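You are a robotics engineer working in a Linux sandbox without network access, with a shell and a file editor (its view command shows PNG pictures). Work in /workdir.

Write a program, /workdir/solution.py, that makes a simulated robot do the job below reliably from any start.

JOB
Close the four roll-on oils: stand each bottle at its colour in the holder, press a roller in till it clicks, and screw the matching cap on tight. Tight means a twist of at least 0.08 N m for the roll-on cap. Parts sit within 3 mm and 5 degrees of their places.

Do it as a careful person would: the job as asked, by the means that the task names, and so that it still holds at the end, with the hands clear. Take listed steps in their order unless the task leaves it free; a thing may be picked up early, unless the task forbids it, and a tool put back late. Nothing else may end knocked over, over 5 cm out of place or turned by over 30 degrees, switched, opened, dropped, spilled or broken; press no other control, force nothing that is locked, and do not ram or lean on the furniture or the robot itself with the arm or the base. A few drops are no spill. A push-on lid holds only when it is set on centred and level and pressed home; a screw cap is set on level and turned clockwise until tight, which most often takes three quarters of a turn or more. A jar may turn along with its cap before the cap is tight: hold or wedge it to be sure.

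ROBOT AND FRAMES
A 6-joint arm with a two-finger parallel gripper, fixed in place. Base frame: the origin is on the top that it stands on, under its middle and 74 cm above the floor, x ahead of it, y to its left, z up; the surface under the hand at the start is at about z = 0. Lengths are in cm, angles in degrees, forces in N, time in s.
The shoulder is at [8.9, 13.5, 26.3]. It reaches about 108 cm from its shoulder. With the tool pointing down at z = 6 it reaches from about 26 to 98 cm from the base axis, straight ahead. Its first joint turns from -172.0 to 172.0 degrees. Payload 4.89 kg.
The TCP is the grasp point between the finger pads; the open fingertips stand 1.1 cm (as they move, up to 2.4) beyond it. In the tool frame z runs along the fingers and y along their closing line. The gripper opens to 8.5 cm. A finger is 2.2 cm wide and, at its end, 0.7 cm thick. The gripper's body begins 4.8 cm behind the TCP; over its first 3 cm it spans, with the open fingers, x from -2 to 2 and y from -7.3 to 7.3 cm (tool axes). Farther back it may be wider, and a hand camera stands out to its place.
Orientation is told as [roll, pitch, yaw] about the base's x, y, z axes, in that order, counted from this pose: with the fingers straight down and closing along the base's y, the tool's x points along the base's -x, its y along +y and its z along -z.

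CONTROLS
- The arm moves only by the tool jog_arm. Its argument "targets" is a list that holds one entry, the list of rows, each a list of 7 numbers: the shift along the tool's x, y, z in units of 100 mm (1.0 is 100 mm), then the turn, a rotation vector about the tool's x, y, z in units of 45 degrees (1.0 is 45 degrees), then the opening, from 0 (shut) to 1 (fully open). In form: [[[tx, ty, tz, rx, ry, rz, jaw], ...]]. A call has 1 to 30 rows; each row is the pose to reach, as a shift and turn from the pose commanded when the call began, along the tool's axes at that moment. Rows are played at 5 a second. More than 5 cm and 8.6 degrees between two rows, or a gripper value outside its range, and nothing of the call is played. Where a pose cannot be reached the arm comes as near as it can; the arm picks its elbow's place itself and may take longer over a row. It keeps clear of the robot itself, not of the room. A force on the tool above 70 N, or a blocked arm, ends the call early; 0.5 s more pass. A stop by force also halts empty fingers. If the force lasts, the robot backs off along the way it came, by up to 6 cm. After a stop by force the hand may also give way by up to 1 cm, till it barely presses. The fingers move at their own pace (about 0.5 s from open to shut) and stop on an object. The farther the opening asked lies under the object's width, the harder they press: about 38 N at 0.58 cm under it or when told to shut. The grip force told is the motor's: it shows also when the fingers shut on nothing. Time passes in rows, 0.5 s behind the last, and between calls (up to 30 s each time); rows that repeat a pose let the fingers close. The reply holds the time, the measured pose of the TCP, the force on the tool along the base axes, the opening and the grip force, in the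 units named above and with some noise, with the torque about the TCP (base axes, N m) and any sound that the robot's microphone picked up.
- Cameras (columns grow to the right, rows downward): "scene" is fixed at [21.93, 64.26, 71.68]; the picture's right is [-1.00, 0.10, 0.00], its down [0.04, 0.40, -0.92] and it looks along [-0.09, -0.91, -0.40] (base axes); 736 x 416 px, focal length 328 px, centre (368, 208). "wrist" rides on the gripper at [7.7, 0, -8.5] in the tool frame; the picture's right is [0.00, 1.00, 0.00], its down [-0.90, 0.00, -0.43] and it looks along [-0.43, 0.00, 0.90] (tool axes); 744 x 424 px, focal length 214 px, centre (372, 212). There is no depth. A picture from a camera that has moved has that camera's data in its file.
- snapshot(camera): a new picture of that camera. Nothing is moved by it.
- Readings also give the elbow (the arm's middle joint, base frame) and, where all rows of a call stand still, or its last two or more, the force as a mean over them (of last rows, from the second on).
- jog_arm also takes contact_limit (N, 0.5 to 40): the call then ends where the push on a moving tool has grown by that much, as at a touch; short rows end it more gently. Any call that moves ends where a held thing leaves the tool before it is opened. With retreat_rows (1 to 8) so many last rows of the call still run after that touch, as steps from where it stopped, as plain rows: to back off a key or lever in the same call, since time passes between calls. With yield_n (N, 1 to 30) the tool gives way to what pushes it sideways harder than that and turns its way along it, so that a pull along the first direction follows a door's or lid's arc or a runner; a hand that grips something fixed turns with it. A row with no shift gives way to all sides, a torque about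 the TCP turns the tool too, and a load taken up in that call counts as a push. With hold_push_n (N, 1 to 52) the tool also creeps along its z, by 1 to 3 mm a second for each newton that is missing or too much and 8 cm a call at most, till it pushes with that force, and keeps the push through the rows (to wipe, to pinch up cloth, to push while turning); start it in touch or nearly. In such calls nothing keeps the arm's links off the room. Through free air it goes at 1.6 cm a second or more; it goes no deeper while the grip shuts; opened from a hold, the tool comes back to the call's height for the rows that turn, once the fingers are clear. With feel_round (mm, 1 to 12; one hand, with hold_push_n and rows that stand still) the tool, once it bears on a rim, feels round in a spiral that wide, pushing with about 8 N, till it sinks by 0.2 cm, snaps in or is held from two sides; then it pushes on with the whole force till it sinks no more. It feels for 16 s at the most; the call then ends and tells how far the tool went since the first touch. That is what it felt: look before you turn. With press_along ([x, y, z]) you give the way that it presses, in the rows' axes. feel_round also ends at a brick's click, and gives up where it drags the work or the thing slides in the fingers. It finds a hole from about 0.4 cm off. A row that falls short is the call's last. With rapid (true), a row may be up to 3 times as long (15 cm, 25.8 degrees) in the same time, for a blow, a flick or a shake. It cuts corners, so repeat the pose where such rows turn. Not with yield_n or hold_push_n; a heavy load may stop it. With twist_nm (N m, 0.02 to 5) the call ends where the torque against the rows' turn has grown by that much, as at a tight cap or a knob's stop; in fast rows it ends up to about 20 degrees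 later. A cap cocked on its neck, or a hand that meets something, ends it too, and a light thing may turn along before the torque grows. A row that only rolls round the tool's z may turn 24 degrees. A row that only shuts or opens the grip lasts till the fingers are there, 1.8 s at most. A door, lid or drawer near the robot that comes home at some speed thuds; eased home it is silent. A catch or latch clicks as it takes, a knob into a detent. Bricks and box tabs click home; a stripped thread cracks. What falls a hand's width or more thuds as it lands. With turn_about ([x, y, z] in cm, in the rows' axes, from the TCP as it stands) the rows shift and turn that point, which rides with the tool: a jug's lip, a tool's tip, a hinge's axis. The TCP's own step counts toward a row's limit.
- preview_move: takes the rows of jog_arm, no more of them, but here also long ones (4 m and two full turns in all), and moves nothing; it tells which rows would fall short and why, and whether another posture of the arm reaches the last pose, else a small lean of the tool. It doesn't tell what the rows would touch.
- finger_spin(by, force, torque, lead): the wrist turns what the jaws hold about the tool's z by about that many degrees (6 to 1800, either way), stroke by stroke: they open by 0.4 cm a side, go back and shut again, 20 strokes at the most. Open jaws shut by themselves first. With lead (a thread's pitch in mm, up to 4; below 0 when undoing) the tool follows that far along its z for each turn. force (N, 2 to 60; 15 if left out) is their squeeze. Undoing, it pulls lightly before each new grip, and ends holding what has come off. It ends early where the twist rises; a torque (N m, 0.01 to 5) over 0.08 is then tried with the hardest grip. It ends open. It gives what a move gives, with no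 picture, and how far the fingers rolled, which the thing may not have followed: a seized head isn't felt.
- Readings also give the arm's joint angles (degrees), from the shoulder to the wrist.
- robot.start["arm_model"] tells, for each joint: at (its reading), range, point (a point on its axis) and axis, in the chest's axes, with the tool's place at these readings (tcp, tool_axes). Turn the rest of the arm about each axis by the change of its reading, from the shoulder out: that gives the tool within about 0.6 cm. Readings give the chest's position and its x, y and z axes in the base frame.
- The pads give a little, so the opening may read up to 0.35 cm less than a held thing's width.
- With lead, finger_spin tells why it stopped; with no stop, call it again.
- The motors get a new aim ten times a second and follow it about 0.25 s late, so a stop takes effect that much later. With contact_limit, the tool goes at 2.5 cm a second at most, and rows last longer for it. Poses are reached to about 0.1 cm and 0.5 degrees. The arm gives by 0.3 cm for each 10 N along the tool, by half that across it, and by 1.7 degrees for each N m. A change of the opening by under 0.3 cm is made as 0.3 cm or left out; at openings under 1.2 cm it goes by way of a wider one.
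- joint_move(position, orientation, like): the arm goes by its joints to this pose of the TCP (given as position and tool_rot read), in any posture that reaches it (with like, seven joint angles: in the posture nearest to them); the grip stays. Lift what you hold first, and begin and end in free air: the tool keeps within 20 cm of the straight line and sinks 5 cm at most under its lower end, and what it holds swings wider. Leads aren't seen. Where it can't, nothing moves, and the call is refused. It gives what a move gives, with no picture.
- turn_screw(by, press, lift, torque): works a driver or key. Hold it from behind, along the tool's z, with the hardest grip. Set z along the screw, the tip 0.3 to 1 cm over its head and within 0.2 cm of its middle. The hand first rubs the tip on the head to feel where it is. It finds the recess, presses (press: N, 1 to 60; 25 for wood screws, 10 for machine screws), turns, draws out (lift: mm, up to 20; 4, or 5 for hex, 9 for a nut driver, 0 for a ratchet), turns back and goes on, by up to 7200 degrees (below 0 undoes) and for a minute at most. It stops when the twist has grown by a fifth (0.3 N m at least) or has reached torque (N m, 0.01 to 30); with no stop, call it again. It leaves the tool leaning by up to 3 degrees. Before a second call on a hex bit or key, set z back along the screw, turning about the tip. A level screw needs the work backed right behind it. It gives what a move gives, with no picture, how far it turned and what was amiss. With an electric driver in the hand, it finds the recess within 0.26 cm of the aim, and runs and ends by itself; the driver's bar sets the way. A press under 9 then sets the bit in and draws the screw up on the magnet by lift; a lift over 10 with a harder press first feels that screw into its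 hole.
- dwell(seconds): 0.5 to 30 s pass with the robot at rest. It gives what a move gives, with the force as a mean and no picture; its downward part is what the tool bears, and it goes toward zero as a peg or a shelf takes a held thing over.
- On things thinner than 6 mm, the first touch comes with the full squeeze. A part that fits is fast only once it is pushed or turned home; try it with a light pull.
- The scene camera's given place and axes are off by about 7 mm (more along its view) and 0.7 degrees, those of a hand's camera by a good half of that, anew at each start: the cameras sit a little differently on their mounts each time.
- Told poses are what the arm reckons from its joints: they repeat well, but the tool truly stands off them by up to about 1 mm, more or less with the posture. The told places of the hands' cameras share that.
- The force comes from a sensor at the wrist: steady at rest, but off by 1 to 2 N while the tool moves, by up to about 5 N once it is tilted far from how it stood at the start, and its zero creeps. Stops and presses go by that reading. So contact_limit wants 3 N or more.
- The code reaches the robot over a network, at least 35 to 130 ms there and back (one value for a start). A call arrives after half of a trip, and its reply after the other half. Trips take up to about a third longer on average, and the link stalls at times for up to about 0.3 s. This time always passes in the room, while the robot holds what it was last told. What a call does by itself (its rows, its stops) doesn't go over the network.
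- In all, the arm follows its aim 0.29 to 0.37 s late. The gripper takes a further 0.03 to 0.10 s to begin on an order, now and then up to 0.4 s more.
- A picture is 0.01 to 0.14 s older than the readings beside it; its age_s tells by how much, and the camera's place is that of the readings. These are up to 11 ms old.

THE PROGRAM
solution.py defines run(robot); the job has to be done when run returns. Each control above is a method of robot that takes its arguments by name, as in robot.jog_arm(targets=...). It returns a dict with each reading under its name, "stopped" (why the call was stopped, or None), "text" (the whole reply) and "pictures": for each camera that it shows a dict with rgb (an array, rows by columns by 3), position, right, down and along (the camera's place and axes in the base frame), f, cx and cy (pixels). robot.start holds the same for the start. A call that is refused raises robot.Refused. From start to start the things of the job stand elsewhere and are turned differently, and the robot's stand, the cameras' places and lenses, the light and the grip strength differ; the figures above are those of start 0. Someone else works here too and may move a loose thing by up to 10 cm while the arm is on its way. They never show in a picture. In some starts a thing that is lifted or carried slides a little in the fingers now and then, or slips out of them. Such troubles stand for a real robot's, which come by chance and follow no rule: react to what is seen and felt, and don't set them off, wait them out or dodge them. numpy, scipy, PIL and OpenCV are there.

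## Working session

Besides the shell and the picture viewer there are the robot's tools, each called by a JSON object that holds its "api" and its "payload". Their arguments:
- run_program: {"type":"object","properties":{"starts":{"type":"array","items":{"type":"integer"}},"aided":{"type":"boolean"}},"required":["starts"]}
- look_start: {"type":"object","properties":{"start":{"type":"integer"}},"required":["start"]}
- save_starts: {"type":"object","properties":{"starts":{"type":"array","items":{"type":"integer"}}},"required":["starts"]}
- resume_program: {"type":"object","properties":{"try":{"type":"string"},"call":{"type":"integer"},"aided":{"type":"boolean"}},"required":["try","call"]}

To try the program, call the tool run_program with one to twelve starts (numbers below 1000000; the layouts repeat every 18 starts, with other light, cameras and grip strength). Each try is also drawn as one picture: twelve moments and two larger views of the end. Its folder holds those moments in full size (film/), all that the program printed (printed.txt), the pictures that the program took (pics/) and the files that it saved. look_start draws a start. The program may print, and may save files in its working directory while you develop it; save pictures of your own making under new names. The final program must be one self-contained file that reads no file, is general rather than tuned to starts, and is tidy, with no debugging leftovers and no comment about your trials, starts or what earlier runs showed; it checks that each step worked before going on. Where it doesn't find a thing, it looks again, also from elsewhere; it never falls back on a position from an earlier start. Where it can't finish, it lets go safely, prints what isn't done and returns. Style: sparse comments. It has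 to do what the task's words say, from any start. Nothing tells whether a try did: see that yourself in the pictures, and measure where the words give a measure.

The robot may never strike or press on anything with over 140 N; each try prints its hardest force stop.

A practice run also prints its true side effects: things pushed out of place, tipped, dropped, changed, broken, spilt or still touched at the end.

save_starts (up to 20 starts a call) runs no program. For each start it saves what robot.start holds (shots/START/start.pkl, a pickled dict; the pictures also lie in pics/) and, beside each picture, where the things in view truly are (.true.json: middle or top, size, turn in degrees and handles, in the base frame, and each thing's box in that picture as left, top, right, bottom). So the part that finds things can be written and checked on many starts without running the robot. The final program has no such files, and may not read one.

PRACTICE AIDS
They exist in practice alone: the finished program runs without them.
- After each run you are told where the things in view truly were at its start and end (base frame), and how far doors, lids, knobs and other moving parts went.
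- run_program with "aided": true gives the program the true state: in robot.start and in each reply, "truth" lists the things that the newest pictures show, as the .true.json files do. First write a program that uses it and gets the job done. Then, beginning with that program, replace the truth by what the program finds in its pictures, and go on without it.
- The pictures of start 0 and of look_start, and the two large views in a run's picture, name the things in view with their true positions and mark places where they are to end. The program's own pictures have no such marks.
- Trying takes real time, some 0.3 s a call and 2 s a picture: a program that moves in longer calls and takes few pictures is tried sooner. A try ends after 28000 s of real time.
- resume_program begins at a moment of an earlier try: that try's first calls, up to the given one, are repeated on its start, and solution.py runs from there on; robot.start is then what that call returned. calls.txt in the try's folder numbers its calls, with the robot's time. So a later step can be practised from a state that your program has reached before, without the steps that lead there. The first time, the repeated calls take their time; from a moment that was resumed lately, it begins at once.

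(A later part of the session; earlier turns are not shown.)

{"api": "run_program", "payload": {"starts": [123,124,125,126,129,130,132,134,136,137,140,143]}}

```text
start 123: the program ran to its end; ended at 1085 s after 549 calls; force stops 0; side effects: none; picture: runs/024_start123/film.png
truly, at the start (base frame, cm): roll-on bottle middle [83.1, -28.1, 3.5], turned 146.0 degrees; roll-on bottle middle [67.2, -38.3, 3.5], turned 123.0 degrees; roll-on bottle middle [76.6, -19.3, 3.5], turned 85.0 degrees; roll-on bottle middle [74.5, -27.6, 3.5], turned -24.0 degrees; roller fitment middle [26.8, -22.4, 0.7], turned -132.0 degrees; roll-on cap middle [52.6, -3.9, 1.2], turned 127.0 degrees; roller fitment middle [19.1, -34.9, 0.7], turned -167.0 degrees; roll-on cap middle [61.0, -7.5, 1.2], turned -145.0 degrees; roller fitment middle [35.0, -25.9, 0.7], turned 1.0 degrees; roll-on cap middle [55.9, -16.2, 1.2], turned -129.0 degrees; roller fitment middle [39.4, -20.9, 0.7], turned -173.0 degrees; roll-on cap middle [50.0, -20.4, 1.2], turned -166.0 degrees; roll-on leaflet middle [62.5, -54.8, 13.3], turned 177.0 degrees; roller block middle [30.5, -34.1, 0.9], turned -147.0 degrees
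truly, at the end (base frame, cm): roll-on bottle middle [64.3, -29.0, 4.1], turned 91.0 degrees; roll-on bottle middle [58.1, -29.0, 4.1], turned 91.0 degrees; roll-on bottle middle [51.9, -29.0, 4.1], turned 1.0 degrees; roll-on bottle middle [45.7, -29.0, 4.1], turned -89.0 degrees; roll-on cap middle [64.3, -29.0, 7.9], turned -47.0 degrees; roll-on cap middle [58.1, -29.0, 7.9], turned -29.0 degrees; roll-on cap middle [51.9, -29.0, 7.9], turned 155.0 degrees; roll-on cap middle [45.7, -29.0, 7.9], turned -70.0 degrees; roll-on leaflet middle [62.5, -54.8, 13.3], turned 177.0 degrees; roller block middle [30.5, -34.1, 0.9], turned -147.0 degrees
All four oils are closed.
END time 1084.7 cpu 12 calls 549 pics 42

start 124: the program ran to its end; ended at 1053 s after 536 calls; force stops 0; side effects: none; picture: runs/024_start124/film.png
truly, at the start (base frame, cm): roll-on bottle middle [93.4, -10.1, 3.5], turned -16.0 degrees; roll-on bottle middle [74.4, -34.2, 3.5], turned 80.0 degrees; roll-on bottle middle [66.2, -13.1, 3.5], turned -70.0 degrees; roll-on bottle middle [81.3, -38.0, 3.5], turned 20.0 degrees; roller fitment middle [51.5, -5.3, 0.7], turned 12.0 degrees; roll-on cap middle [40.4, -15.7, 1.2], turned 14.0 degrees; roller fitment middle [32.3, -18.6, 0.7], turned 0.0 degrees; roll-on cap middle [68.2, -7.3, 1.2], turned -49.0 degrees; roller fitment middle [52.5, -17.4, 0.7], turned 141.0 degrees; roll-on cap middle [57.2, -6.7, 1.2], turned 157.0 degrees; roller fitment middle [38.4, -34.4, 0.7], turned -131.0 degrees; roll-on cap middle [59.9, -13.0, 1.2], turned -127.0 degrees; roll-on leaflet middle [53.7, -49.2, 13.3], turned 175.0 degrees; roller block middle [28.3, -25.9, 0.9], turned 175.0 degrees
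truly, at the end (base frame, cm): roll-on bottle middle [64.3, -24.0, 4.1], turned -89.0 degrees; roll-on bottle middle [58.1, -24.0, 4.1], turned 0.0 degrees; roll-on bottle middle [51.9, -24.0, 4.1], turned -179.0 degrees; roll-on bottle middle [45.7, -24.0, 4.1], turned 1.0 degrees; roll-on cap middle [64.3, -24.0, 7.9], turned -61.0 degrees; roll-on cap middle [58.1, -24.0, 7.9], turned -48.0 degrees; roll-on cap middle [51.9, -24.0, 7.9], turned -76.0 degrees; roll-on cap middle [45.7, -24.0, 7.9], turned -126.0 degrees; roll-on leaflet middle [53.7, -49.2, 13.3], turned 175.0 degrees; roller block middle [28.3, -25.9, 0.9], turned 175.0 degrees
All four oils are closed.
END time 1053.4 cpu 12 calls 536 pics 40

start 125: the program ran to its end; ended at 1084 s after 544 calls; force stops 0; side effects: none; picture: runs/024_start125/film.png
truly, at the start (base frame, cm): roll-on bottle middle [35.2, -79.3, 3.5], turned 5.0 degrees; roll-on bottle middle [29.5, -55.1, 3.5], turned -82.0 degrees; roll-on bottle middle [35.1, -74.2, 3.5], turned 84.0 degrees; roll-on bottle middle [16.6, -73.0, 3.5], turned 16.0 degrees; roller fitment middle [38.2, -39.3, 0.7], turned -76.0 degrees; roll-on cap middle [30.9, -47.3, 1.2], turned 45.0 degrees; roller fitment middle [27.4, -32.3, 0.7], turned 107.0 degrees; roll-on cap middle [35.7, -62.2, 1.2], turned -137.0 degrees; roller fitment middle [15.2, -41.8, 0.7], turned 98.0 degrees; roll-on cap middle [31.8, -35.0, 1.2], turned 9.0 degrees; roller fitment middle [16.6, -37.7, 0.7], turned 163.0 degrees; roll-on cap middle [29.0, -61.9, 1.2], turned -84.0 degrees; roll-on leaflet middle [-1.4, -54.2, 13.3], turned 95.0 degrees; roller block middle [17.7, -25.3, 0.9], turned 90.0 degrees
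truly, at the end (base frame, cm): roll-on bottle middle [20.9, -59.3, 4.1], turned -89.0 degrees; roll-on bottle middle [20.9, -53.1, 4.1], turned -179.0 degrees; roll-on bottle middle [20.9, -46.9, 4.1], turned 2.0 degrees; roll-on bottle middle [20.9, -40.7, 4.1], turned -89.0 degrees; roll-on cap middle [20.9, -59.3, 7.9], turned 142.0 degrees; roll-on cap middle [20.9, -53.1, 7.9], turned -164.0 degrees; roll-on cap middle [20.9, -46.9, 7.9], turned -138.0 degrees; roll-on cap middle [20.9, -40.7, 7.9], turned -164.0 degrees; roll-on leaflet middle [-1.4, -54.2, 13.3], turned 95.0 degrees; roller block middle [17.7, -25.3, 0.9], turned 90.0 degrees
All four oils are closed.
END time 1084.4 cpu 14 calls 544 pics 40

start 126: the program ran to its end; ended at 1191 s after 634 calls; force stops 0; side effects: none; picture: runs/024_start126/film.png
truly, at the start (base frame, cm): roll-on bottle middle [73.0, -23.1, 3.5], turned 2.0 degrees; roll-on bottle middle [54.5, -30.7, 3.5], turned -56.0 degrees; roll-on bottle middle [55.4, -15.6, 3.5], turned -126.0 degrees; roll-on bottle middle [65.9, -22.0, 3.5], turned -7.0 degrees; roller fitment middle [32.0, -17.0, 0.7], turned -9.0 degrees; roll-on cap middle [40.7, -8.4, 1.2], turned -151.0 degrees; roller fitment middle [40.9, -3.0, 0.7], turned 172.0 degrees; roll-on cap middle [55.0, -7.1, 1.2], turned 79.0 degrees; roller fitment middle [34.6, -4.3, 0.7], turned 115.0 degrees; roll-on cap middle [48.5, -14.8, 1.2], turned 72.0 degrees; roller fitment middle [37.7, -34.8, 0.8], turned -119.0 degrees; roll-on cap middle [46.9, -4.4, 1.2], turned -180.0 degrees; roller block middle [20.5, -27.0, 0.9], turned 180.0 degrees; roll-on leaflet middle [43.5, -49.8, 13.3], turned 180.0 degrees
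truly, at the end (base frame, cm): roll-on bottle middle [54.3, -24.0, 4.1], turned -88.0 degrees; roll-on bottle middle [48.1, -24.0, 4.1], turned -89.0 degrees; roll-on bottle middle [41.9, -24.0, 4.1], turned -178.0 degrees; roll-on bottle middle [35.7, -24.0, 4.1], turned -90.0 degrees; roll-on cap middle [54.3, -24.0, 7.9], turned -75.0 degrees; roll-on cap middle [48.1, -24.0, 7.9], turned -72.0 degrees; roll-on cap middle [41.9, -24.0, 7.9], turned -51.0 degrees; roll-on cap middle [35.7, -24.0, 7.9], turned -74.0 degrees; roll-on leaflet middle [43.5, -49.8, 13.3], turned 180.0 degrees; roller block middle [20.5, -27.0, 0.9], turned 180.0 degrees
Trying again: the pink bottle does not go in.
Trying again: the roller slipped out of the fingers.
All four oils are closed.
END time 1190.6 cpu 13 calls 634 pics 50

start 129: the program ran to its end; ended at 1119 s after 567 calls; force stops 0; side effects: none; picture: runs/024_start129/film.png
truly, at the start (base frame, cm): roll-on bottle middle [82.8, -43.0, 3.5], turned 96.0 degrees; roll-on bottle middle [72.7, -47.2, 3.5], turned -31.0 degrees; roll-on bottle middle [72.2, -28.3, 3.5], turned -123.0 degrees; roll-on bottle middle [74.4, -34.8, 3.5], turned 169.0 degrees; roller fitment middle [36.1, -8.9, 0.7], turned -10.0 degrees; roll-on cap middle [38.0, -21.4, 1.2], turned 140.0 degrees; roller fitment middle [32.2, -38.7, 0.8], turned -147.0 degrees; roll-on cap middle [58.8, -19.9, 1.2], turned -39.0 degrees; roller fitment middle [18.2, -32.5, 0.7], turned 54.0 degrees; roll-on cap middle [47.0, -14.5, 1.2], turned 129.0 degrees; roller fitment middle [28.7, -16.5, 0.7], turned -169.0 degrees; roll-on cap middle [59.6, -13.4, 1.2], turned 78.0 degrees; roller block middle [25.5, -32.0,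 0.9], turned 180.0 degrees
truly, at the end (base frame, cm): roll-on bottle middle [59.3, -29.0, 4.1], turned 1.0 degrees; roll-on bottle middle [53.1, -29.0, 4.1], turned -89.0 degrees; roll-on bottle middle [46.9, -29.0, 4.1], turned -178.0 degrees; roll-on bottle middle [40.7, -29.0, 4.1], turned 92.0 degrees; roll-on cap middle [59.3, -29.0, 7.9], turned -74.0 degrees; roll-on cap middle [53.1, -29.0, 7.9], turned -53.0 degrees; roll-on cap middle [46.9, -29.0, 7.9], turned -98.0 degrees; roll-on cap middle [40.7, -29.0, 7.9], turned -81.0 degrees; roll-on leaflet middle [45.5, -56.0, 13.3], turned 180.0 degrees; roller block middle [25.5, -32.0, 0.9], turned 180.0 degrees
All four oils are closed.
END time 1119.3 cpu 16 calls 567 pics 44

start 130: the program ran to its end; ended at 1042 s after 538 calls; force stops 0; side effects: none; picture: runs/024_start130/film.png
truly, at the start (base frame, cm): roll-on bottle middle [66.3, -28.6, 3.5], turned 70.0 degrees; roll-on bottle middle [75.0, -32.1, 3.5], turned 2.0 degrees; roll-on bottle middle [71.9, -18.5, 3.5], turned 10.0 degrees; roll-on bottle middle [75.6, -27.4, 3.5], turned 73.0 degrees; roller fitment middle [24.3, -14.7, 0.7], turned -60.0 degrees; roll-on cap middle [45.9, -20.1, 1.2], turned 16.0 degrees; roller fitment middle [14.2, -31.0, 0.7], turned 71.0 degrees; roll-on cap middle [61.3, -9.2, 1.2], turned 67.0 degrees; roller fitment middle [34.1, -23.5, 0.7], turned 23.0 degrees; roll-on cap middle [46.1, -12.0, 1.2], turned 21.0 degrees; roller fitment middle [20.1, -39.0, 0.7], turned 91.0 degrees; roll-on cap middle [58.2, -15.8, 1.2], turned -159.0 degrees
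truly, at the end (base frame, cm): roll-on bottle middle [54.3, -29.0, 4.1], turned 1.0 degrees; roll-on bottle middle [48.1, -29.0, 4.1], turned 1.0 degrees; roll-on bottle middle [41.9, -29.0, 4.1], turned -90.0 degrees; roll-on bottle middle [35.7, -29.0, 4.1], turned 2.0 degrees; roll-on cap middle [54.3, -29.0, 7.9], turned -99.0 degrees; roll-on cap middle [48.1, -29.0, 7.9], turned -99.0 degrees; roll-on cap middle [41.9, -29.0, 7.9], turned -76.0 degrees; roll-on cap middle [35.7, -29.0, 7.9], turned -102.0 degrees; roll-on leaflet middle [51.0, -51.3, 13.3], turned -178.0 degrees; roller block middle [21.4, -25.5, 0.9], turned 169.0 degrees
All four oils are closed.
END time 1041.9 cpu 14 calls 538 pics 40

start 132: the program ran to its end; ended at 1077 s after 558 calls; force stops 0; side effects: none; picture: runs/024_start132/film.png
truly, at the start (base frame, cm): roll-on bottle middle [74.7, -27.8, 3.5], turned -22.0 degrees; roll-on bottle middle [64.1, -31.5, 3.5], turned -21.0 degrees; roll-on bottle middle [73.1, -20.7, 3.5], turned -123.0 degrees; roll-on bottle middle [88.7, -29.6, 3.5], turned 156.0 degrees; roller fitment middle [63.5, -7.8, 0.7], turned 72.0 degrees; roll-on cap middle [36.3, -11.1, 1.2], turned -141.0 degrees; roller fitment middle [43.9, -7.0, 0.7], turned 21.0 degrees; roll-on cap middle [65.4, -15.2, 1.2], turned -154.0 degrees; roller fitment middle [44.1, -32.1, 0.7], turned -113.0 degrees; roll-on cap middle [40.2, -16.4, 1.2], turned 13.0 degrees; roller fitment middle [40.8, -35.8, 0.7], turned 2.0 degrees; roll-on cap middle [50.9, -11.6, 1.2], turned 36.0 degrees; roller block middle [30.5, -27.0, 0.9], turned 180.0 degrees
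truly, at the end (base frame, cm): roll-on bottle middle [64.3, -24.0, 4.1], turned -89.0 degrees; roll-on bottle middle [58.1, -24.0, 4.1], turned -90.0 degrees; roll-on bottle middle [51.9, -24.0, 4.1], turned -179.0 degrees; roll-on bottle middle [45.7, -24.0, 4.1], turned 91.0 degrees; roll-on cap middle [64.3, -24.0, 7.9], turned -71.0 degrees; roll-on cap middle [58.1, -24.0, 7.9], turned -100.0 degrees; roll-on cap middle [51.9, -24.0, 7.9], turned -76.0 degrees; roll-on cap middle [45.7, -24.0, 7.9], turned -73.0 degrees; roll-on leaflet middle [52.3, -50.9, 13.3], turned 178.0 degrees; roller block middle [30.5, -27.0, 0.9], turned 180.0 degrees
Trying again: the orange bottle bears too soon; it may have slid in the fingers.
All four oils are closed.
END time 1077.4 cpu 12 calls 558 pics 43

start 134: the program ran to its end; ended at 1112 s after 577 calls; force stops 0; side effects: none; picture: runs/024_start134/film.png
truly, at the start (base frame, cm): roll-on bottle middle [87.9, -35.7, 3.5], turned -88.0 degrees; roll-on bottle middle [69.2, -34.7, 3.5], turned 129.0 degrees; roll-on bottle middle [64.6, -25.9, 3.5], turned 39.0 degrees; roll-on bottle middle [70.8, -24.5, 3.5], turned -51.0 degrees; roller fitment middle [55.8, -35.1, 0.7], turned 6.0 degrees; roll-on cap middle [39.0, -19.9, 1.2], turned 27.0 degrees; roller fitment middle [34.3, -25.9, 0.7], turned -105.0 degrees; roll-on cap middle [47.9, -4.8, 1.2], turned 136.0 degrees; roller fitment middle [45.3, -22.5, 0.7], turned -43.0 degrees; roll-on cap middle [62.6, -11.9, 1.2], turned -147.0 degrees; roller fitment middle [26.2, -18.4, 0.7], turned 171.0 degrees; roll-on cap middle [61.1, -18.3, 1.2], turned 145.0 degrees; roller block middle [25.5, -32.0, 0.9], turned 180.0 degrees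; roll-on leaflet middle [52.8, -55.4, 13.3], turned 176.0 degrees
truly, at the end (base frame, cm): roll-on bottle middle [59.3, -29.0, 4.1], turned -179.0 degrees; roll-on bottle middle [53.1, -29.0, 4.1], turned 91.0 degrees; roll-on bottle middle [46.9, -29.0, 4.1], turned -88.0 degrees; roll-on bottle middle [40.7, -29.0, 4.1], turned -89.0 degrees; roll-on cap middle [59.3, -29.0, 7.9], turned -48.0 degrees; roll-on cap middle [53.1, -29.0, 7.9], turned -96.0 degrees; roll-on cap middle [46.9, -29.0, 7.9], turned -52.0 degrees; roll-on cap middle [40.7, -29.0, 7.9], turned -75.0 degrees; roll-on leaflet middle [52.8, -55.4, 13.3], turned 176.0 degrees; roller block middle [25.5, -32.0, 0.9], turned 180.0 degrees
Trying again: the purple bottle bears too soon; it may have slid in the fingers.
All four oils are closed.
END time 1111.5 cpu 15 calls 577 pics 43

start 136: the program ran to its end; ended at 1155 s after 607 calls; force stops 0; side effects: none; picture: runs/024_start136/film.png
truly, at the start (base frame, cm): roll-on bottle middle [79.8, -22.0, 3.5], turned 129.0 degrees; roll-on bottle middle [63.8, -37.7, 3.5], turned 0.0 degrees; roll-on bottle middle [73.0, -30.3, 3.5], turned 5.0 degrees; roll-on bottle middle [84.8, -26.0, 3.5], turned 146.0 degrees; roller fitment middle [41.2, -18.1, 0.7], turned -165.0 degrees; roll-on cap middle [52.0, -18.5, 1.2], turned 81.0 degrees; roller fitment middle [46.9, -11.4, 0.7], turned -168.0 degrees; roll-on cap middle [68.8, -16.5, 1.2], turned -65.0 degrees; roller fitment middle [40.2, -35.4, 0.7], turned -108.0 degrees; roll-on cap middle [35.3, -19.7, 1.2], turned 103.0 degrees; roller fitment middle [45.2, -21.4, 0.7], turned 17.0 degrees; roll-on cap middle [48.5, -4.3, 1.2], turned -98.0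 degrees; roll-on leaflet middle [43.1, -52.5, 13.3], turned 174.0 degrees; roller block middle [25.5, -32.0, 0.9], turned 180.0 degrees
truly, at the end (base frame, cm): roll-on bottle middle [59.3, -29.0, 4.1], turned 90.0 degrees; roll-on bottle middle [53.1, -29.0, 4.1], turned -90.0 degrees; roll-on bottle middle [46.9, -29.0, 4.1], turned -89.0 degrees; roll-on bottle middle [40.7, -29.0, 4.1], turned 89.0 degrees; roll-on cap middle [59.3, -29.0, 7.9], turned 136.0 degrees; roll-on cap middle [53.1, -29.0, 7.9], turned -104.0 degrees; roll-on cap middle [46.9, -29.0, 7.9], turned 109.0 degrees; roll-on cap middle [40.7, -29.0, 7.9], turned -107.0 degrees; roll-on leaflet middle [43.1, -52.5, 13.3], turned 174.0 degrees; roller block middle [25.5, -32.0, 0.9], turned 180.0 degrees
All four oils are closed.
END time 1154.6 cpu 12 calls 607 pics 46

start 137: the program ran to its end; ended at 1083 s after 556 calls; force stops 0; side effects: none; picture: runs/024_start137/film.png
truly, at the start (base frame, cm): roll-on bottle middle [70.4, -16.5, 3.5], turned 154.0 degrees; roll-on bottle middle [76.8, -31.6, 3.5], turned -39.0 degrees; roll-on bottle middle [66.0, -21.3, 3.5], turned 24.0 degrees; roll-on bottle middle [79.0, -24.1, 3.5], turned 80.0 degrees; roller fitment middle [57.6, -13.2, 0.7], turned -20.0 degrees; roll-on cap middle [32.3, -12.8, 1.2], turned -137.0 degrees; roller fitment middle [40.4, -32.9, 0.7], turned 176.0 degrees; roll-on cap middle [68.0, -10.2, 1.2], turned 5.0 degrees; roller fitment middle [51.2, -13.1, 0.7], turned -13.0 degrees; roll-on cap middle [40.5, -13.6, 1.2], turned -156.0 degrees; roller fitment middle [42.7, -23.0, 0.7], turned -77.0 degrees; roll-on cap middle [53.9, -6.9, 1.2], turned -76.0 degrees
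truly, at the end (base frame, cm): roll-on bottle middle [64.3, -29.0, 4.1], turned 92.0 degrees; roll-on bottle middle [58.1, -29.0, 4.1], turned -88.0 degrees; roll-on bottle middle [51.9, -29.0, 4.1], turned 0.0 degrees; roll-on bottle middle [45.7, -29.0, 4.1], turned 0.0 degrees; roll-on cap middle [64.3, -29.0, 7.9], turned -99.0 degrees; roll-on cap middle [58.1, -29.0, 7.9], turned -75.0 degrees; roll-on cap middle [51.9, -29.0, 7.9], turned -74.0 degrees; roll-on cap middle [45.7, -29.0, 7.9], turned -70.0 degrees; roll-on leaflet middle [54.1, -50.6, 13.3], turned -179.0 degrees; roller block middle [30.5, -32.0, 0.9], turned 180.0 degrees
All four oils are closed.
END time 1083.0 cpu 15 calls 556 pics 42

start 140: the program ran to its end; ended at 1139 s after 568 calls; force stops 0; side effects: none; picture: runs/024_start140/film.png
truly, at the start (base frame, cm): roll-on bottle middle [80.1, -13.6, 3.5], turned -90.0 degrees; roll-on bottle middle [69.1, -30.4, 3.5], turned 113.0 degrees; roll-on bottle middle [78.3, -21.4, 3.5], turned 139.0 degrees; roll-on bottle middle [86.0, -35.4, 3.5], turned -133.0 degrees; roller fitment middle [49.8, -28.7, 0.7], turned -156.0 degrees; roll-on cap middle [41.2, -6.0, 1.2], turned 25.0 degrees; roller fitment middle [39.8, -32.9, 0.7], turned -97.0 degrees; roll-on cap middle [70.4, -17.9, 1.2], turned 22.0 degrees; roll-on cap middle [38.8, -16.3, 1.2], turned 165.0 degrees; roll-on cap middle [62.4, -11.6, 1.2], turned -11.0 degrees; roll-on leaflet middle [55.3, -46.9, 13.3], turned 178.0 degrees; roller block middle [30.5, -27.0, 0.9], turned 180.0 degrees
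truly, at the end (base frame, cm): roll-on bottle middle [64.3, -24.0, 4.1], turned -179.0 degrees; roll-on bottle middle [58.1, -24.0, 4.1], turned 92.0 degrees; roll-on bottle middle [51.9, -24.0, 4.1], turned 92.0 degrees; roll-on bottle middle [45.7, -24.0, 4.1], turned -179.0 degrees; roll-on cap middle [64.3, -24.0, 7.9], turned -80.0 degrees; roll-on cap middle [58.1, -24.0, 7.9], turned -103.0 degrees; roll-on cap middle [51.9, -24.0, 7.9], turned -24.0 degrees; roll-on cap middle [45.7, -24.0, 7.9], turned -80.0 degrees; roll-on leaflet middle [55.3, -46.9, 13.3], turned 178.0 degrees; roller block middle [30.5, -27.0, 0.9], turned 180.0 degrees
All four oils are closed.
END time 1138.8 cpu 14 calls 568 pics 47

start 143: the program ran to its end; ended at 1108 s after 542 calls; force stops 0; side effects: none; picture: runs/024_start143/film.png
truly, at the start (base frame, cm): roll-on bottle middle [35.2, -79.4, 3.5], turned 5.0 degrees; roll-on bottle middle [29.6, -55.1, 3.5], turned -82.0 degrees; roll-on bottle middle [35.1, -74.2, 3.5], turned 83.0 degrees; roll-on bottle middle [16.6, -73.1, 3.5], turned 16.0 degrees; roller fitment middle [38.2, -39.4, 0.7], turned -76.0 degrees; roll-on cap middle [31.0, -47.4, 1.2], turned 45.0 degrees; roller fitment middle [27.5, -32.4, 0.7], turned 107.0 degrees; roll-on cap middle [35.8, -62.2, 1.2], turned -137.0 degrees; roller fitment middle [15.2, -41.8, 0.7], turned 98.0 degrees; roll-on cap middle [31.9, -35.0, 1.2], turned 9.0 degrees; roller fitment middle [16.7, -37.7, 0.7], turned 163.0 degrees; roll-on cap middle [29.0, -62.0, 1.2], turned -84.0 degrees; roller block middle [17.8, -25.3, 0.9], turned 90.0 degrees
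truly, at the end (base frame, cm): roll-on bottle middle [21.0, -59.3, 4.1], turned -89.0 degrees; roll-on bottle middle [21.0, -53.1, 4.1], turned -178.0 degrees; roll-on bottle middle [21.0, -46.9, 4.1], turned 1.0 degrees; roll-on bottle middle [21.0, -40.7, 4.1], turned -89.0 degrees; roll-on cap middle [21.0, -59.3, 7.9], turned 137.0 degrees; roll-on cap middle [21.0, -53.1, 7.9], turned -161.0 degrees; roll-on cap middle [21.0, -46.9, 7.9], turned 146.0 degrees; roll-on cap middle [21.0, -40.7, 7.9], turned -161.0 degrees; roll-on leaflet middle [-1.3, -54.2, 13.3], turned 95.0 degrees; roller block middle [17.8, -25.3, 0.9], turned 90.0 degrees
All four oils are closed.
END time 1108.0 cpu 14 calls 542 pics 41
```

```bash
cd /workdir && cat build.sh && ./build.sh && wc solution.py && grep -nE "pickle|DEV|trace|open\(|truth|imwrite|\.save" solution.py; tail -60 solution.py; python -c "import ast,sys; ast.parse(open('solution.py').read()); print('ok')"
```

```text
#!/bin/bash
# build.sh [extra ...]: solution.py = core + z_run + extras
cd /workdir; cat src/[a-y]_*.py > core.py; cat core.py src/z_run.py "$@" > solution.py; python3 -c "import ast;ast.parse(open('solution.py').read())"
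 1597  9264 76260 solution.py
            try:
                found = self.found_at_place(kind, colour) if mishap else None
                if not found:
                    if mishap:
                        self.scan_from(mishap[1], 16, 0)
                    self.find_missing()
                    colour = max(left, key=lambda c: self.ease(kind, c) - failures[c])
                self.fit(kind, colour, found)
                mishap = None
            except (Trouble, self.arm.robot.Refused) as trouble:
                print(f"Trying again: {trouble}.")
                failures[colour] += ATTEMPTS / 2 if isinstance(trouble, Hopeless) else 1
                mishap = (colour, self.arm.position - 6 * self.arm.axes[:, 2]) if failures[colour] < ATTEMPTS else None
                self.recover()

    def ease(self, kind, colour):
        return max(map(self.readiness, self.bench.find(kind, colour)), default=-9)

    def review(self):
        """Looks over the whole row, and takes back what no longer holds."""
        holder, done = self.bench.holder, self.bench.done
        middle = holder.place([0, 0, 0])
        square = holder.yaw - 90 - self.arm.swing(middle)
        view = self.hand.look_at(middle + 5 * heading(holder.yaw + 90), 17, (square, square + 30, square - 30))
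        for kind, colour in itertools.product((BOTTLE, CAP), COLOURS):
            if colour in done[kind] and not ((view and self.shows(view, kind, colour)) or self.inspect(kind, colour)):
                done[kind].remove(colour)

    def undone(self):
        return [(kind, colour) for kind in STEPS for colour in COLOURS if colour not in self.bench.done[kind]]

    def work(self):
        for _ in range(2):
            ready = COLOURS
            for kind in STEPS:
                self.fit_all(kind, ready)
                ready = [colour for colour in ready if colour in self.bench.done[kind]]
            self.review()
            if not self.undone():
                return


def run(robot):
    arm, job = Arm(robot), None
    try:
        holder, overview = find_holder(arm)
        job = Job(arm, holder)
        job.survey(overview)
        job.work()
    except Exception as error:
        print(f"Stopping: {error}.")
        if job:
            with suppress(Exception):
                job.recover()
    with suppress(robot.Refused):
        arm.follow([raised(arm.pose(), max(PARKED - arm.position[2], 1.0))])
    for kind, colour in job.undone() if job else itertools.product(STEPS, COLOURS):
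        print(f"Not done: {STEPS[kind].format(colour)}.")
    if job and not job.undone():
        print("All four oils are closed.")
ok
```

```bash
cd /workdir && sed -n 1,560p solution.py
```

```text
"""Close four roll-on oils: bottles into the holder, rollers pressed in, caps screwed on.

Lengths are in cm and angles in degrees, in the base frame unless said otherwise.
"""
import itertools
from contextlib import suppress
from dataclasses import dataclass, replace
from functools import lru_cache

import cv2
import numpy as np
from scipy.optimize import least_squares
from scipy.spatial.transform import Rotation

UP = np.array([0.0, 0.0, 1.0])
TOOL_DOWN = np.diag([-1.0, 1.0, -1.0])

# name: (hue, half the hue range, least saturation)
HUES = {"orange": (33, 20, 0.30), "green": (133, 32, 0.17), "purple": (267, 27, 0.17),
        "pink": (338, 32, 0.11), "blue": (210, 20, 0.30)}
COLOURS = ("orange", "green", "pink", "purple")


def unit(v):
    v = np.asarray(v, float)
    return v / np.linalg.norm(v, axis=-1, keepdims=True)


def wrap(angle, period=360.0):
    return (angle + period / 2) % period - period / 2


def heading(yaw):
    return np.array([np.cos(np.radians(yaw)), np.sin(np.radians(yaw)), 0.0])


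def bearing(v):
    return float(np.degrees(np.arctan2(v[1], v[0])))


def at_height(p, z):
    return np.array([p[0], p[1], z], float)


def apart(p, q):
    return float(np.hypot(p[0] - q[0], p[1] - q[1]))


def turn(vector):
    return Rotation.from_rotvec(vector, degrees=True).as_matrix()


def tool(yaw, lean=0.0):
    """Tool axes. At yaw 0 the camera is on the -x side; a lean above 0 brings it on top."""
    return turn([0, 0, yaw]) @ turn([0, lean, 0]) @ TOOL_DOWN


# ---------------------------------------------------------------- pictures

class View:
    """A white-balanced picture with its camera.

    `mount` corrects the told camera pose; `tips` are corners of the two fingertips.
    """

    def __init__(self, picture, mount, tips=None):
        self.f = float(picture["f"])
        self.centre = np.array([picture["cx"], picture["cy"]]) - 0.5
        self.told_position = np.array(picture["position"], float)
        self.told_axes = np.column_stack([picture[k] for k in ("right", "down", "along")])
        self.tips = tips
        self.set_mount(mount)
        rgb = np.asarray(picture["rgb"], np.float32)[:, :, :3]
        small = cv2.resize(rgb, None, fx=0.25, fy=0.25, interpolation=cv2.INTER_AREA).reshape(-1, 3)
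        grey = small.mean(1)
        low, high = np.percentile(grey, [15, 50])
        dark = small[(grey >= low) & (grey <= high)] + 1.0
        cast = np.median(dark / dark.mean(1, keepdims=True), 0)
        # clipped highlights carry no cast
        fade = np.clip((255.0 - rgb.min(2, keepdims=True)) / 40.0, 0, 1)
        self.rgb = (rgb * (1 + (1 / cast - 1) * fade)).astype(np.float32)
        self.size = np.array(rgb.shape[1::-1])
        self._maps = {}

    def set_mount(self, mount):
        self.position = self.told_position + self.told_axes @ mount[:3]
        self.axes = self.told_axes @ turn(mount[3:])

    def project(self, points):
        local = (np.asarray(points) - self.position) @ self.axes
        return self.centre + self.f * local[..., :2] / np.maximum(local[..., 2:], 0.5)

    def cast(self, pixel, z):
        """Where the pixel's ray meets the height z, or None."""
        ray = self.axes @ np.append((np.asarray(pixel) - self.centre) / self.f, 1.0)
        if ray[2] > -0.2 * np.linalg.norm(ray):
            return None
        return self.position + ray * (z - self.position[2]) / ray[2]

    def shows(self, pixels, margin=2.0):
        """Which pixels are in the picture and clear of the gripper."""
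        u, v = pixels[..., 0], pixels[..., 1]
        ok = (u > margin) & (v > margin) & (u < self.size[0] - 1 - margin) & (v < self.size[1] - 1 - margin)
        if self.tips is None:
            return ok
        tips = self.project(self.tips)
        middle, inner = tips[:, 0].mean(), np.abs(tips[:, 0] - tips[:, 0].mean()).min()
        side = np.abs(u - middle)
        top = tips[:, 1].min() + 0.45 * np.clip(side - inner - 25, 0, 240)
        return ok & ((v < top - margin) | ((side < inner - margin) & (v < tips[:, 1].min() + 80)))

    def map(self, name):
        """Brightness ("white"), how much of a named colour there is, or pink that may be washed out ("pale")."""
        if name not in self._maps:
            r, g, b = self.rgb.transpose(2, 0, 1)
            if name == "white":
                found = (r + g + b) / 3
            elif name == "pale":
                found = self.map("pink") + 0.4 * self.map("white")
            else:
                hue = np.radians(HUES[name][0])
                found = (r - (g + b) / 2) * np.cos(hue) + 0.866 * (g - b) * np.sin(hue)
            self._maps[name] = np.ascontiguousarray(found, np.float32)
        return self._maps[name]

    def mask(self, name):
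        if "hsv" not in self._maps:
            self._maps["hsv"] = cv2.cvtColor(cv2.GaussianBlur(self.rgb, (0, 0), 0.8), cv2.COLOR_RGB2HSV)
        if ("mask", name) not in self._maps:
            h, s, v = self._maps["hsv"].transpose(2, 0, 1)
            hue, spread, least = HUES[name]
            found = (np.abs(wrap(h - hue)) < spread) & (s > least) & (s * v > 13)
            self._maps["mask", name] = found.astype(np.uint8)
        return self._maps["mask", name]

    def blobs(self, mask, z):
        """Middle and area of each patch of the mask, as if it lay at height z."""
        _, _, stats, middles = cv2.connectedComponentsWithStats(mask)
        found = []
        for (*_, count), pixel in zip(stats[1:], middles[1:]):
            point = self.cast(pixel, z) if count >= 8 else None
            if point is not None:
                depth = (point - self.position) @ self.axes[:, 2]
                found.append((point, count * depth ** 3 / self.f ** 2 / (self.position[2] - z)))
        return found


def sample(image, pixels):
    flat = np.asarray(pixels, np.float32).reshape(-1, 1, 2)
    values = [cv2.remap(image, flat[i:i + 30000], None, cv2.INTER_LINEAR, borderMode=cv2.BORDER_REPLICATE)
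              for i in range(0, len(flat), 30000)]
    return np.concatenate(values).reshape(pixels.shape[:-1] + image.shape[2:])


def find_edges(image, pixels, normals, reach):
    """Offset along each normal to where the image falls most steeply, and the size of that fall."""
    steps = np.arange(-reach - 2.0, reach + 2.01, 0.5)
    along = normals[:, ::-1] * [1, -1]
    lines = pixels[:, None] + steps[:, None] * normals[:, None]
    profile = sum(sample(image, lines + k * along[:, None]) for k in (-0.8, 0, 0.8)) / 3
    fall = profile[:, :-4] + profile[:, 1:-3] - profile[:, 3:-1] - profile[:, 4:]
    steps = steps[2:-2]
    best = np.argmax((fall * (1 - 0.25 * (steps / (reach + 1)) ** 2))[:, 1:-1], 1) + 1
    before, peak, after = (fall[np.arange(len(best)), best + k] for k in (-1, 0, 1))
    shift = np.clip(0.5 * (before - after) / np.minimum(before - 2 * peak + after, -1e-6), -1, 1)
    return steps[best] + 0.5 * shift, peak / 2


# ---------------------------------------------------------------- the holder

HOLDER_HALF = (12.5, 3.5)
HOLDER_TOP = 3.0
PITCH = 6.2
LABEL_HALF = (2.0, 0.85)
LABEL_OFF = 2.15
POCKET_OFF = -0.5
SLOTS = (np.arange(4) - 1.5) * PITCH


@dataclass
class Holder:
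    """Its x runs along the row of pockets, its y toward the colour labels."""
    x: float
    y: float
    yaw: float
    colours: tuple

    def place(self, local):
        return np.asarray(local, float) @ turn([0, 0, self.yaw]).T + [self.x, self.y, 0.0]

    def local(self, points):
        return (np.asarray(points, float) - [self.x, self.y, 0.0]) @ turn([0, 0, self.yaw])

    def pocket(self, colour):
        return self.place([SLOTS[self.colours.index(colour)], POCKET_OFF, 0.0])

    def covers(self, point, margin=0.0):
        return bool(np.all(np.abs(self.local(point)[:2]) < np.add(HOLDER_HALF, margin)))


def rectangle(x, y, half_x, half_y, z, step=0.35):
    """Points on a level rectangle's sides, with their outward directions."""
    points, outward = [], []
    for (nx, ny), half, out in (((1, 0), half_y, half_x), ((0, 1), half_x, half_y)):
        for sign, s in itertools.product((1, -1), np.linspace(0.3 - half, half - 0.3, int(2 * half / step))):
            points.append([x + nx * sign * out + ny * s, y + ny * sign * out + nx * s, z])
            outward.append([nx * sign, ny * sign, 0.0])
    return np.array(points), np.array(outward)


def rate_holder(view, holder):
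    """How well a holder with this pose fits the picture, and its colours in order."""
    spots = [[(s + d, LABEL_OFF, HOLDER_TOP) for d in (-1.2, 0, 1.2)] for s in SLOTS]
    labels = view.project(holder.place(spots))
    if not view.shows(labels).all():
        return 0.0, None
    amounts = {c: sample(view.mask(c).astype(np.float32), labels).mean(1) for c in COLOURS}
    order = max(itertools.permutations(COLOURS), key=lambda o: sum(amounts[c][i] for i, c in enumerate(o)))
    top = [(x, y, HOLDER_TOP) for x in (-PITCH, 0, PITCH) for y in (-2.3, -0.5)]
    around = [(x, y, 0.0) for x in (-9, -3, 3, 9) for y in (-7.0, 6.5)]
    light, dark = (sample(view.map("white"), view.project(holder.place(p))) for p in (top, around))
    plate = np.mean(light > 1.3 * np.median(dark))
    return plate * sum(amounts[c][i] for i, c in enumerate(order)) / 4, order


def spot_holder(view):
    """The holder by its row of labels, with its rating."""
    marks = [(c, p) for c in COLOURS for p, area in view.blobs(view.mask(c), HOLDER_TOP) if 2.5 < area < 15]
    best = (0.0, None)
    for (c1, p), (c2, q) in itertools.permutations(marks, 2):
        steps = round(apart(p, q) / PITCH)
        if c1 == c2 or not 2 <= steps <= 3 or abs(apart(p, q) / steps / PITCH - 1) > 0.1:
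            continue
        yaw = bearing(q - p)
        for first in range(4 - steps):
            middle = (p + q) / 2 - heading(yaw) * (SLOTS[first] + steps * PITCH / 2) - heading(yaw + 90) * LABEL_OFF
            holder = Holder(middle[0], middle[1], yaw, COLOURS)
            rating, holder.colours = rate_holder(view, holder)
            if rating > best[0]:
                best = (rating, holder)
    return best


HOLDER_EDGES = [rectangle(s, LABEL_OFF, *LABEL_HALF, HOLDER_TOP) for s in SLOTS]
HOLDER_EDGES.append(rectangle(0, 0, *HOLDER_HALF, HOLDER_TOP))


def holder_edges(view, holder, reach):
    """Model points on the labels' and the top's edges, and where the picture has them."""
    found = []
    for index, (points, outward) in enumerate(HOLDER_EDGES):
        pixels = view.project(holder.place(points))
        along = unit(view.project(holder.place(points + 0.05 * np.cross(outward, UP))) - pixels)
        normals = along[:, ::-1] * [1, -1]
        out = view.project(holder.place(points + 0.05 * outward)) - pixels
        normals *= np.sign(np.sum(normals * out, 1, keepdims=True))
        label = index < 4
        offsets, falls = find_edges(view.map(holder.colours[index] if label else "white"), pixels, normals, reach)
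        ok = view.shows(pixels, reach + 2) & (falls > (8 if label else 20))
        found.append((points[ok], (pixels + offsets[:, None] * normals)[ok], normals[ok], np.full(ok.sum(), label)))
    return [np.concatenate(column) for column in zip(*found)]


def fit_holder(views, holder, mount, calibrate=False):
    """Refines the holder's pose, and with `calibrate` the camera's mount; also gives the misfit in pixels."""
    first = np.array([holder.x, holder.y, holder.yaw, *mount, 0.0, 0.0])
    firmness = np.array([0.1, 0.1, 0.1, *[3.0 if calibrate else 1e3] * 6, 1.0, 1.0])
    state = first.copy()

    def misfit(x, edges):
        moved, rows = Holder(*x[:3], holder.colours), []
        for view, (points, pixels, normals, label) in zip(views, edges):
            view.set_mount(x[3:9])
            rows.append(np.sum((view.project(moved.place(points)) - pixels) * normals, 1) + np.where(label, *x[9:]))
        return np.concatenate(rows + [(x - first) * firmness])

    for reach in (9, 5, 3, 2) if calibrate else (5, 3, 2):
        for view in views:
            view.set_mount(state[3:9])
        edges = [holder_edges(view, Holder(*state[:3], holder.colours), reach) for view in views]
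        state = least_squares(misfit, state, args=(edges,), loss="soft_l1", f_scale=0.3, max_nfev=25).x
    errors = np.abs(misfit(state, edges)[:-len(state)])
    return Holder(*state[:3], holder.colours), state[3:9], np.median(errors) if len(errors) > 60 else np.inf


# ---------------------------------------------------------------- the loose parts

def lathe(*profile):
    """Corners of a convex round piece from (radius, height) pairs."""
    angles = np.linspace(0, 2 * np.pi, 32, endpoint=False)
    return np.concatenate([np.column_stack([r * np.cos(angles), r * np.sin(angles), np.full(32, z)])
                           for r, z in profile])


def cuboid(half, low, high):
    return np.array(list(itertools.product((-half, half), (-half, half), (low, high))))


@dataclass(eq=False)
class Kind:
    """A part's shape about its middle; z runs from its foot to its head."""
    name: str
    length: float
    radius: float
    width: float       # where it is gripped
    neck: float        # how far its outline may slip lengthwise
    lying_height: float
    lying_tilt: float
    pieces: tuple


BOTTLE = Kind("bottle", 7.0, 1.2, 2.4, 1.5, 1.2, 90, (cuboid(1.2, -3.5, 2.0), lathe((0.8, 2.0), (0.8, 3.5))))
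CAP = Kind("cap", 3.3, 1.2, 2.4, 0.0, 1.2, 90, (lathe((1.2, -1.65), (1.2, 1.55), (1.1, 1.65)),))
ROLLER = Kind("roller", 2.2, 0.8, 1.4, 0.23, 0.75, 97, (
    lathe((0.44, -1.1), (0.6, -0.93), (0.6, -0.38)), lathe((0.78, -0.38), (0.78, -0.22)),
    lathe((0.7, -0.22), (0.7, 0.66), (0.5, 0.87))))


@dataclass(eq=False)
class Part:
    """`tilt` is 0 when it stands and 180 when upside down; lying, its head points along `yaw`."""
    kind: Kind
    colour: str
    centre: np.ndarray
    yaw: float = 0.0
    tilt: float = 0.0
    rating: float = 0.0
    laid: bool = False     # put there by the robot

    @property
    def axes(self):
        return turn([0, 0, self.yaw]) @ turn([0, self.tilt, 0])

    @property
    def lying(self):
        return 45 < self.tilt < 135

    @property
    def upright(self):
        return self.tilt <= 45

    @property
    def shade(self):
        return "pale" if self.kind is CAP and self.colour == "pink" else self.colour

    @property
    def half_height(self):
        return self.kind.lying_height if self.lying else self.kind.length / 2

    @property
    def foot(self):
        return self.place([0, 0, -self.kind.length / 2])

    def place(self, local):
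        return np.asarray(local) @ self.axes.T + self.centre

    def flipped(self):
        return replace(self, yaw=self.yaw + 180) if self.lying else replace(self, tilt=180 - self.tilt)

    def __str__(self):
        return self.kind.name if self.kind is ROLLER else f"{self.colour} {self.kind.name}"


def outline(view, part, spacing=1.5):
    """The part's outline in the picture: its own points, their pixels and the outward normals."""
    hulls = []
    for piece in part.kind.pieces:
        pixels = view.project(part.place(piece))
        order = cv2.convexHull(pixels.astype(np.float32), returnPoints=False)[:, 0]
        corners = pixels[order]
        sides = np.roll(corners, -1, 0) - corners
        lengths = np.linalg.norm(sides, axis=1) + 1e-9
        normals = sides[:, ::-1] * [1, -1] / lengths[:, None]
        normals *= np.sign(np.sum(normals * (corners - corners.mean(0))))
        hulls.append((piece[order], corners, lengths, normals))
    found = []
    for index, (points, corners, lengths, normals) in enumerate(hulls):
        ends = np.cumsum(lengths)
        at = np.arange(0.01, ends[-1], max(spacing, ends[-1] / 150))
        side = np.searchsorted(ends, at)
        share = (1 - (ends[side] - at) / lengths[side])[:, None]
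        own = points[side] * (1 - share) + points[(side + 1) % len(points)] * share
        pixels = view.project(part.place(own))
        free = np.ones(len(own), bool)
        for other, (_, corners2, _, normals2) in enumerate(hulls):
            if other != index:
                free &= (pixels @ normals2.T - np.sum(corners2 * normals2, 1)).max(1) > 0.3
        found.append((own[free], pixels[free], normals[side][free]))
    return [np.concatenate(column) for column in zip(*found)]


def part_edges(view, part, reach):
    points, pixels, normals = outline(view, part)
    ok = view.shows(pixels, reach + 2)
    if ok.sum() < 5:
        return None
    offsets, falls = find_edges(view.map(part.shade), pixels[ok], normals[ok], reach)
    clear = falls > max(5.0, 0.25 * np.percentile(falls, 70))
    return points[ok][clear], (pixels[ok] + offsets[:, None] * normals[ok])[clear], normals[ok][clear]


def fit_part(views, part, free="xya", reaches=(5, 3, 2)):
    """Fits the outline to the pictures' edges. `free` names what may change: x, y, z, yaw (a), tilt (t)."""
    if not part.lying and part.kind in (CAP, ROLLER):
        free = free.replace("a", "")
    chosen = ["xyzat".index(k) for k in free]
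    scale = np.array([1.0, 1.0, 1.0, 40.0, 40.0])

    def moved(change):
        full = np.zeros(5)
        full[chosen] = change
        full *= scale
        return replace(part, centre=part.centre + full[:3], yaw=part.yaw + full[3], tilt=part.tilt + full[4])

    for reach in reaches:
        edges = [(view, e) for view in views if (e := part_edges(view, part, reach)) is not None]
        if sum(len(e[0]) for _, e in edges) < 12:
            break

        def misfit(change):
            trial = moved(change)
            return np.concatenate([np.sum((v.project(trial.place(p)) - q) * n, 1) for v, (p, q, n) in edges])

        errors = misfit(np.zeros(len(chosen)))
        slopes = np.column_stack([(misfit(1e-3 * e) - errors) / 1e-3 for e in np.eye(len(chosen))]
                                 + [np.ones(len(errors))])
        prior = np.diag([2.0] * len(chosen) + [0.1 * len(errors)])
        step = np.zeros(len(chosen) + 1)
        for softness in (reach, 0.5 * reach, 0.3 * reach, 0.2 * reach):
            weights = 1 / (1 + ((errors + slopes @ step) / softness) ** 2)
            step = -np.linalg.solve(slopes.T * weights @ slopes + prior, slopes.T @ (weights * errors))
        part = moved(step[:-1])
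    return part


def rate_part(view, part):
    """The share of the part's outline that lies on an edge of its colour; None when out of sight."""
    _, pixels, normals = outline(view, part)
    ok = view.shows(pixels, 4)
    if len(pixels) < 10 or ok.mean() < 0.6:
        return None
    pixels, normals = pixels[ok], normals[ok]
    image, within = view.map(part.shade), pixels - 2.5 * normals
    inside, outside = (np.median(sample(image, p)) for p in (within, pixels + 3.5 * normals))
    tints = {c: np.mean(sample(view.map(c), within)) for c in HUES}
    tint = max(tints, key=tints.get)
    if part.kind is ROLLER:
        if inside < 1.25 * outside or tints[tint] > 0.2 * inside:
            return 0.0
    elif tint != part.colour or tints[tint] < 6:
        return 0.0
    offsets, falls = find_edges(image, pixels, normals, 2.5)
    offsets -= np.clip(np.median(offsets), -0.5, 0.5)
    return float(np.mean((falls > max(0.2 * (inside - outside), 4.0)) * np.exp(-offsets ** 2 / 1.3)))


def rated(views, part):
    """The part with its rating over those pictures that have it in sight; near ones count most."""
    marks = [(r, np.linalg.norm(v.position - part.centre) ** -2) for v in views
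             if (r := rate_part(v, part)) is not None]
    if not marks:
        return replace(part, rating=0.0)
    ratings, weights = np.array(marks).T
    return replace(part, rating=0.3 * ratings.max() + 0.7 * np.average(ratings, weights=weights))


def hollowness(views, cap, end):
    """How much the cap's end (-1 foot, 1 head) looks like a hole within a rim: votes, above 0 if open."""
    angles = np.linspace(0, 2 * np.pi, 24, endpoint=False)
    ring = np.column_stack([np.cos(angles), np.sin(angles), 0 * angles])
    face = np.array([0, 0, end * CAP.length / 2])
    votes = 0.0
    for view in views:
        sight = view.position - cap.place(face)
        size = end * unit(sight) @ cap.axes[:, 2] * view.f / np.linalg.norm(sight)
        rings = view.project(cap.place(np.multiply.outer((1.02, 0.62, 0.25, 0.5, 0.7), ring) + face))
        if size > 2.8 and view.shows(rings).all() and (rate_part(view, cap) or 0) > 0.4:
            light = np.log(np.maximum(sample(view.map("white"), rings), 1.0))
            contrast = np.percentile(light[0] - light[1], 70)
            uneven = np.ptp(np.percentile(light[2:], [10, 90]))
            votes += np.clip((contrast + uneven - 0.62) / 0.15, -1, 1) * (size / 6) ** 2
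    return votes


def silhouette(view, part, origin, shape, grow=0):
    mask = np.zeros(shape, np.uint8)
    for piece in part.kind.pieces:
        hull = cv2.convexHull((view.project(part.place(piece)) - origin).astype(np.float32))
        corners = np.round(np.clip(hull, -2000, 2000) * 8).astype(np.int32)
        cv2.fillConvexPoly(mask, corners, 1, shift=3)
        if grow:
            cv2.polylines(mask, [corners], True, 1, 2 * grow + 1, shift=3)
    return mask


def guesses(view, kind, colour, patch, origin, level):
    """For each way that the kind can rest, the pose whose silhouette best matches the patch."""
    rows, columns = np.nonzero(patch)
    pixel = np.array([columns.mean(), rows.mean()]) + origin
    lying = (kind.lying_height, kind.lying_tilt, range(0, 180 if kind is CAP else 360, 20))
    standing = (kind.length / 2, 0, range(0, 90 if kind is BOTTLE else 1, 22))
    found = []
    for height, tilt, yaws in (standing, lying):
        centre = view.cast(pixel, height)
        if centre is None:
            continue
        centre = view.cast(pixel, height + level(centre))
        best = (0.5, None)
        for yaw in yaws:
            part = Part(kind, colour, centre, yaw, tilt)
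            mask = silhouette(view, part, origin, patch.shape)
            if not 0.4 < mask.sum() / len(rows) < 2.5:
                break
            overlap = (mask & patch).sum() / (mask | patch).sum()
            if overlap > best[0]:
                best = (overlap, part)
        if best[1] is not None:
            found.append(best[1])
    return found


def settle(views, part):
    """Fits the part to the pictures and finds out which way round it is."""
    part = rated(views, fit_part(views, part))
    if part.kind is CAP:
        return part.flipped() if hollowness(views, part, 1) - hollowness(views, part, -1) > 0.15 else part
    if part.kind is ROLLER and not part.lying:
        return part
    others = [replace(p, centre=p.centre + shift * part.kind.neck * heading(part.yaw))
              for p in (part, part.flipped()) for shift in ((0, 1, -1) if part.lying else (0,))]
    others = [rated(views, fit_part(views, p, reaches=(7, 5, 3, 2))) for p in others[1:]]
    return max(part, *others, key=lambda p: p.rating + 0.08 * p.upright)


# ---------------------------------------------------------------- the bench and what is in the way

CARD_HALF, CARD_HEIGHT, CARD_DEPTH = 21.0, 26.5, 19.3
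CARD_SLOPE = np.radians(63)
BLOCK = Kind("block", 1.8, 5.5, 11.0, 0.0, 0.9, 0, (cuboid(5.5, -0.9, 0.9),))
POCKET_FLOOR = 0.6
STAND = (0.5, -6.3, 0.0, 15.0, 16.2, 11.0)   # the robot's own base plate: x, y, yaw, half sizes, top
SURE = 0.55


def spot_card(views, holder):
    """The leaning instruction card behind the holder: the middle of its foot and its yaw, or None."""
    slope = np.array([0, -np.cos(CARD_SLOPE), np.sin(CARD_SLOPE)])
    pairs = [([x, 0, 0] + 0.9 * slope, [x, 0.9, 0]) for x in np.linspace(-19, 19, 14)]
    pairs += [([side * (CARD_HALF - 0.9), 0, 0] + up * slope, [side * (CARD_HALF + 0.9), 0, 0] + up * slope)
              for side in (-1, 1) for up in (1, 2, 3.5, 5, 8, 12)]
    pairs = np.array(pairs, float)
    grid = (np.arange(-20, 21, 1.5), np.arange(-30, -6, 1.0), np.arange(-20, 21, 2.5))
    for _ in range(2):
        poses = np.array(list(itertools.product(*grid)))
        turns = turn(poses[:, 2:] * UP)
        points = holder.place(np.einsum("nij,pkj->npki", turns, pairs) + (poses * [1, 1, 0])[:, None, None])
        total, count = np.zeros(points.shape[:2]), np.full(points.shape[:2], 0.3)
        for view in views:
            pixels = view.project(points)
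            seen = view.shows(pixels).all(2)
```

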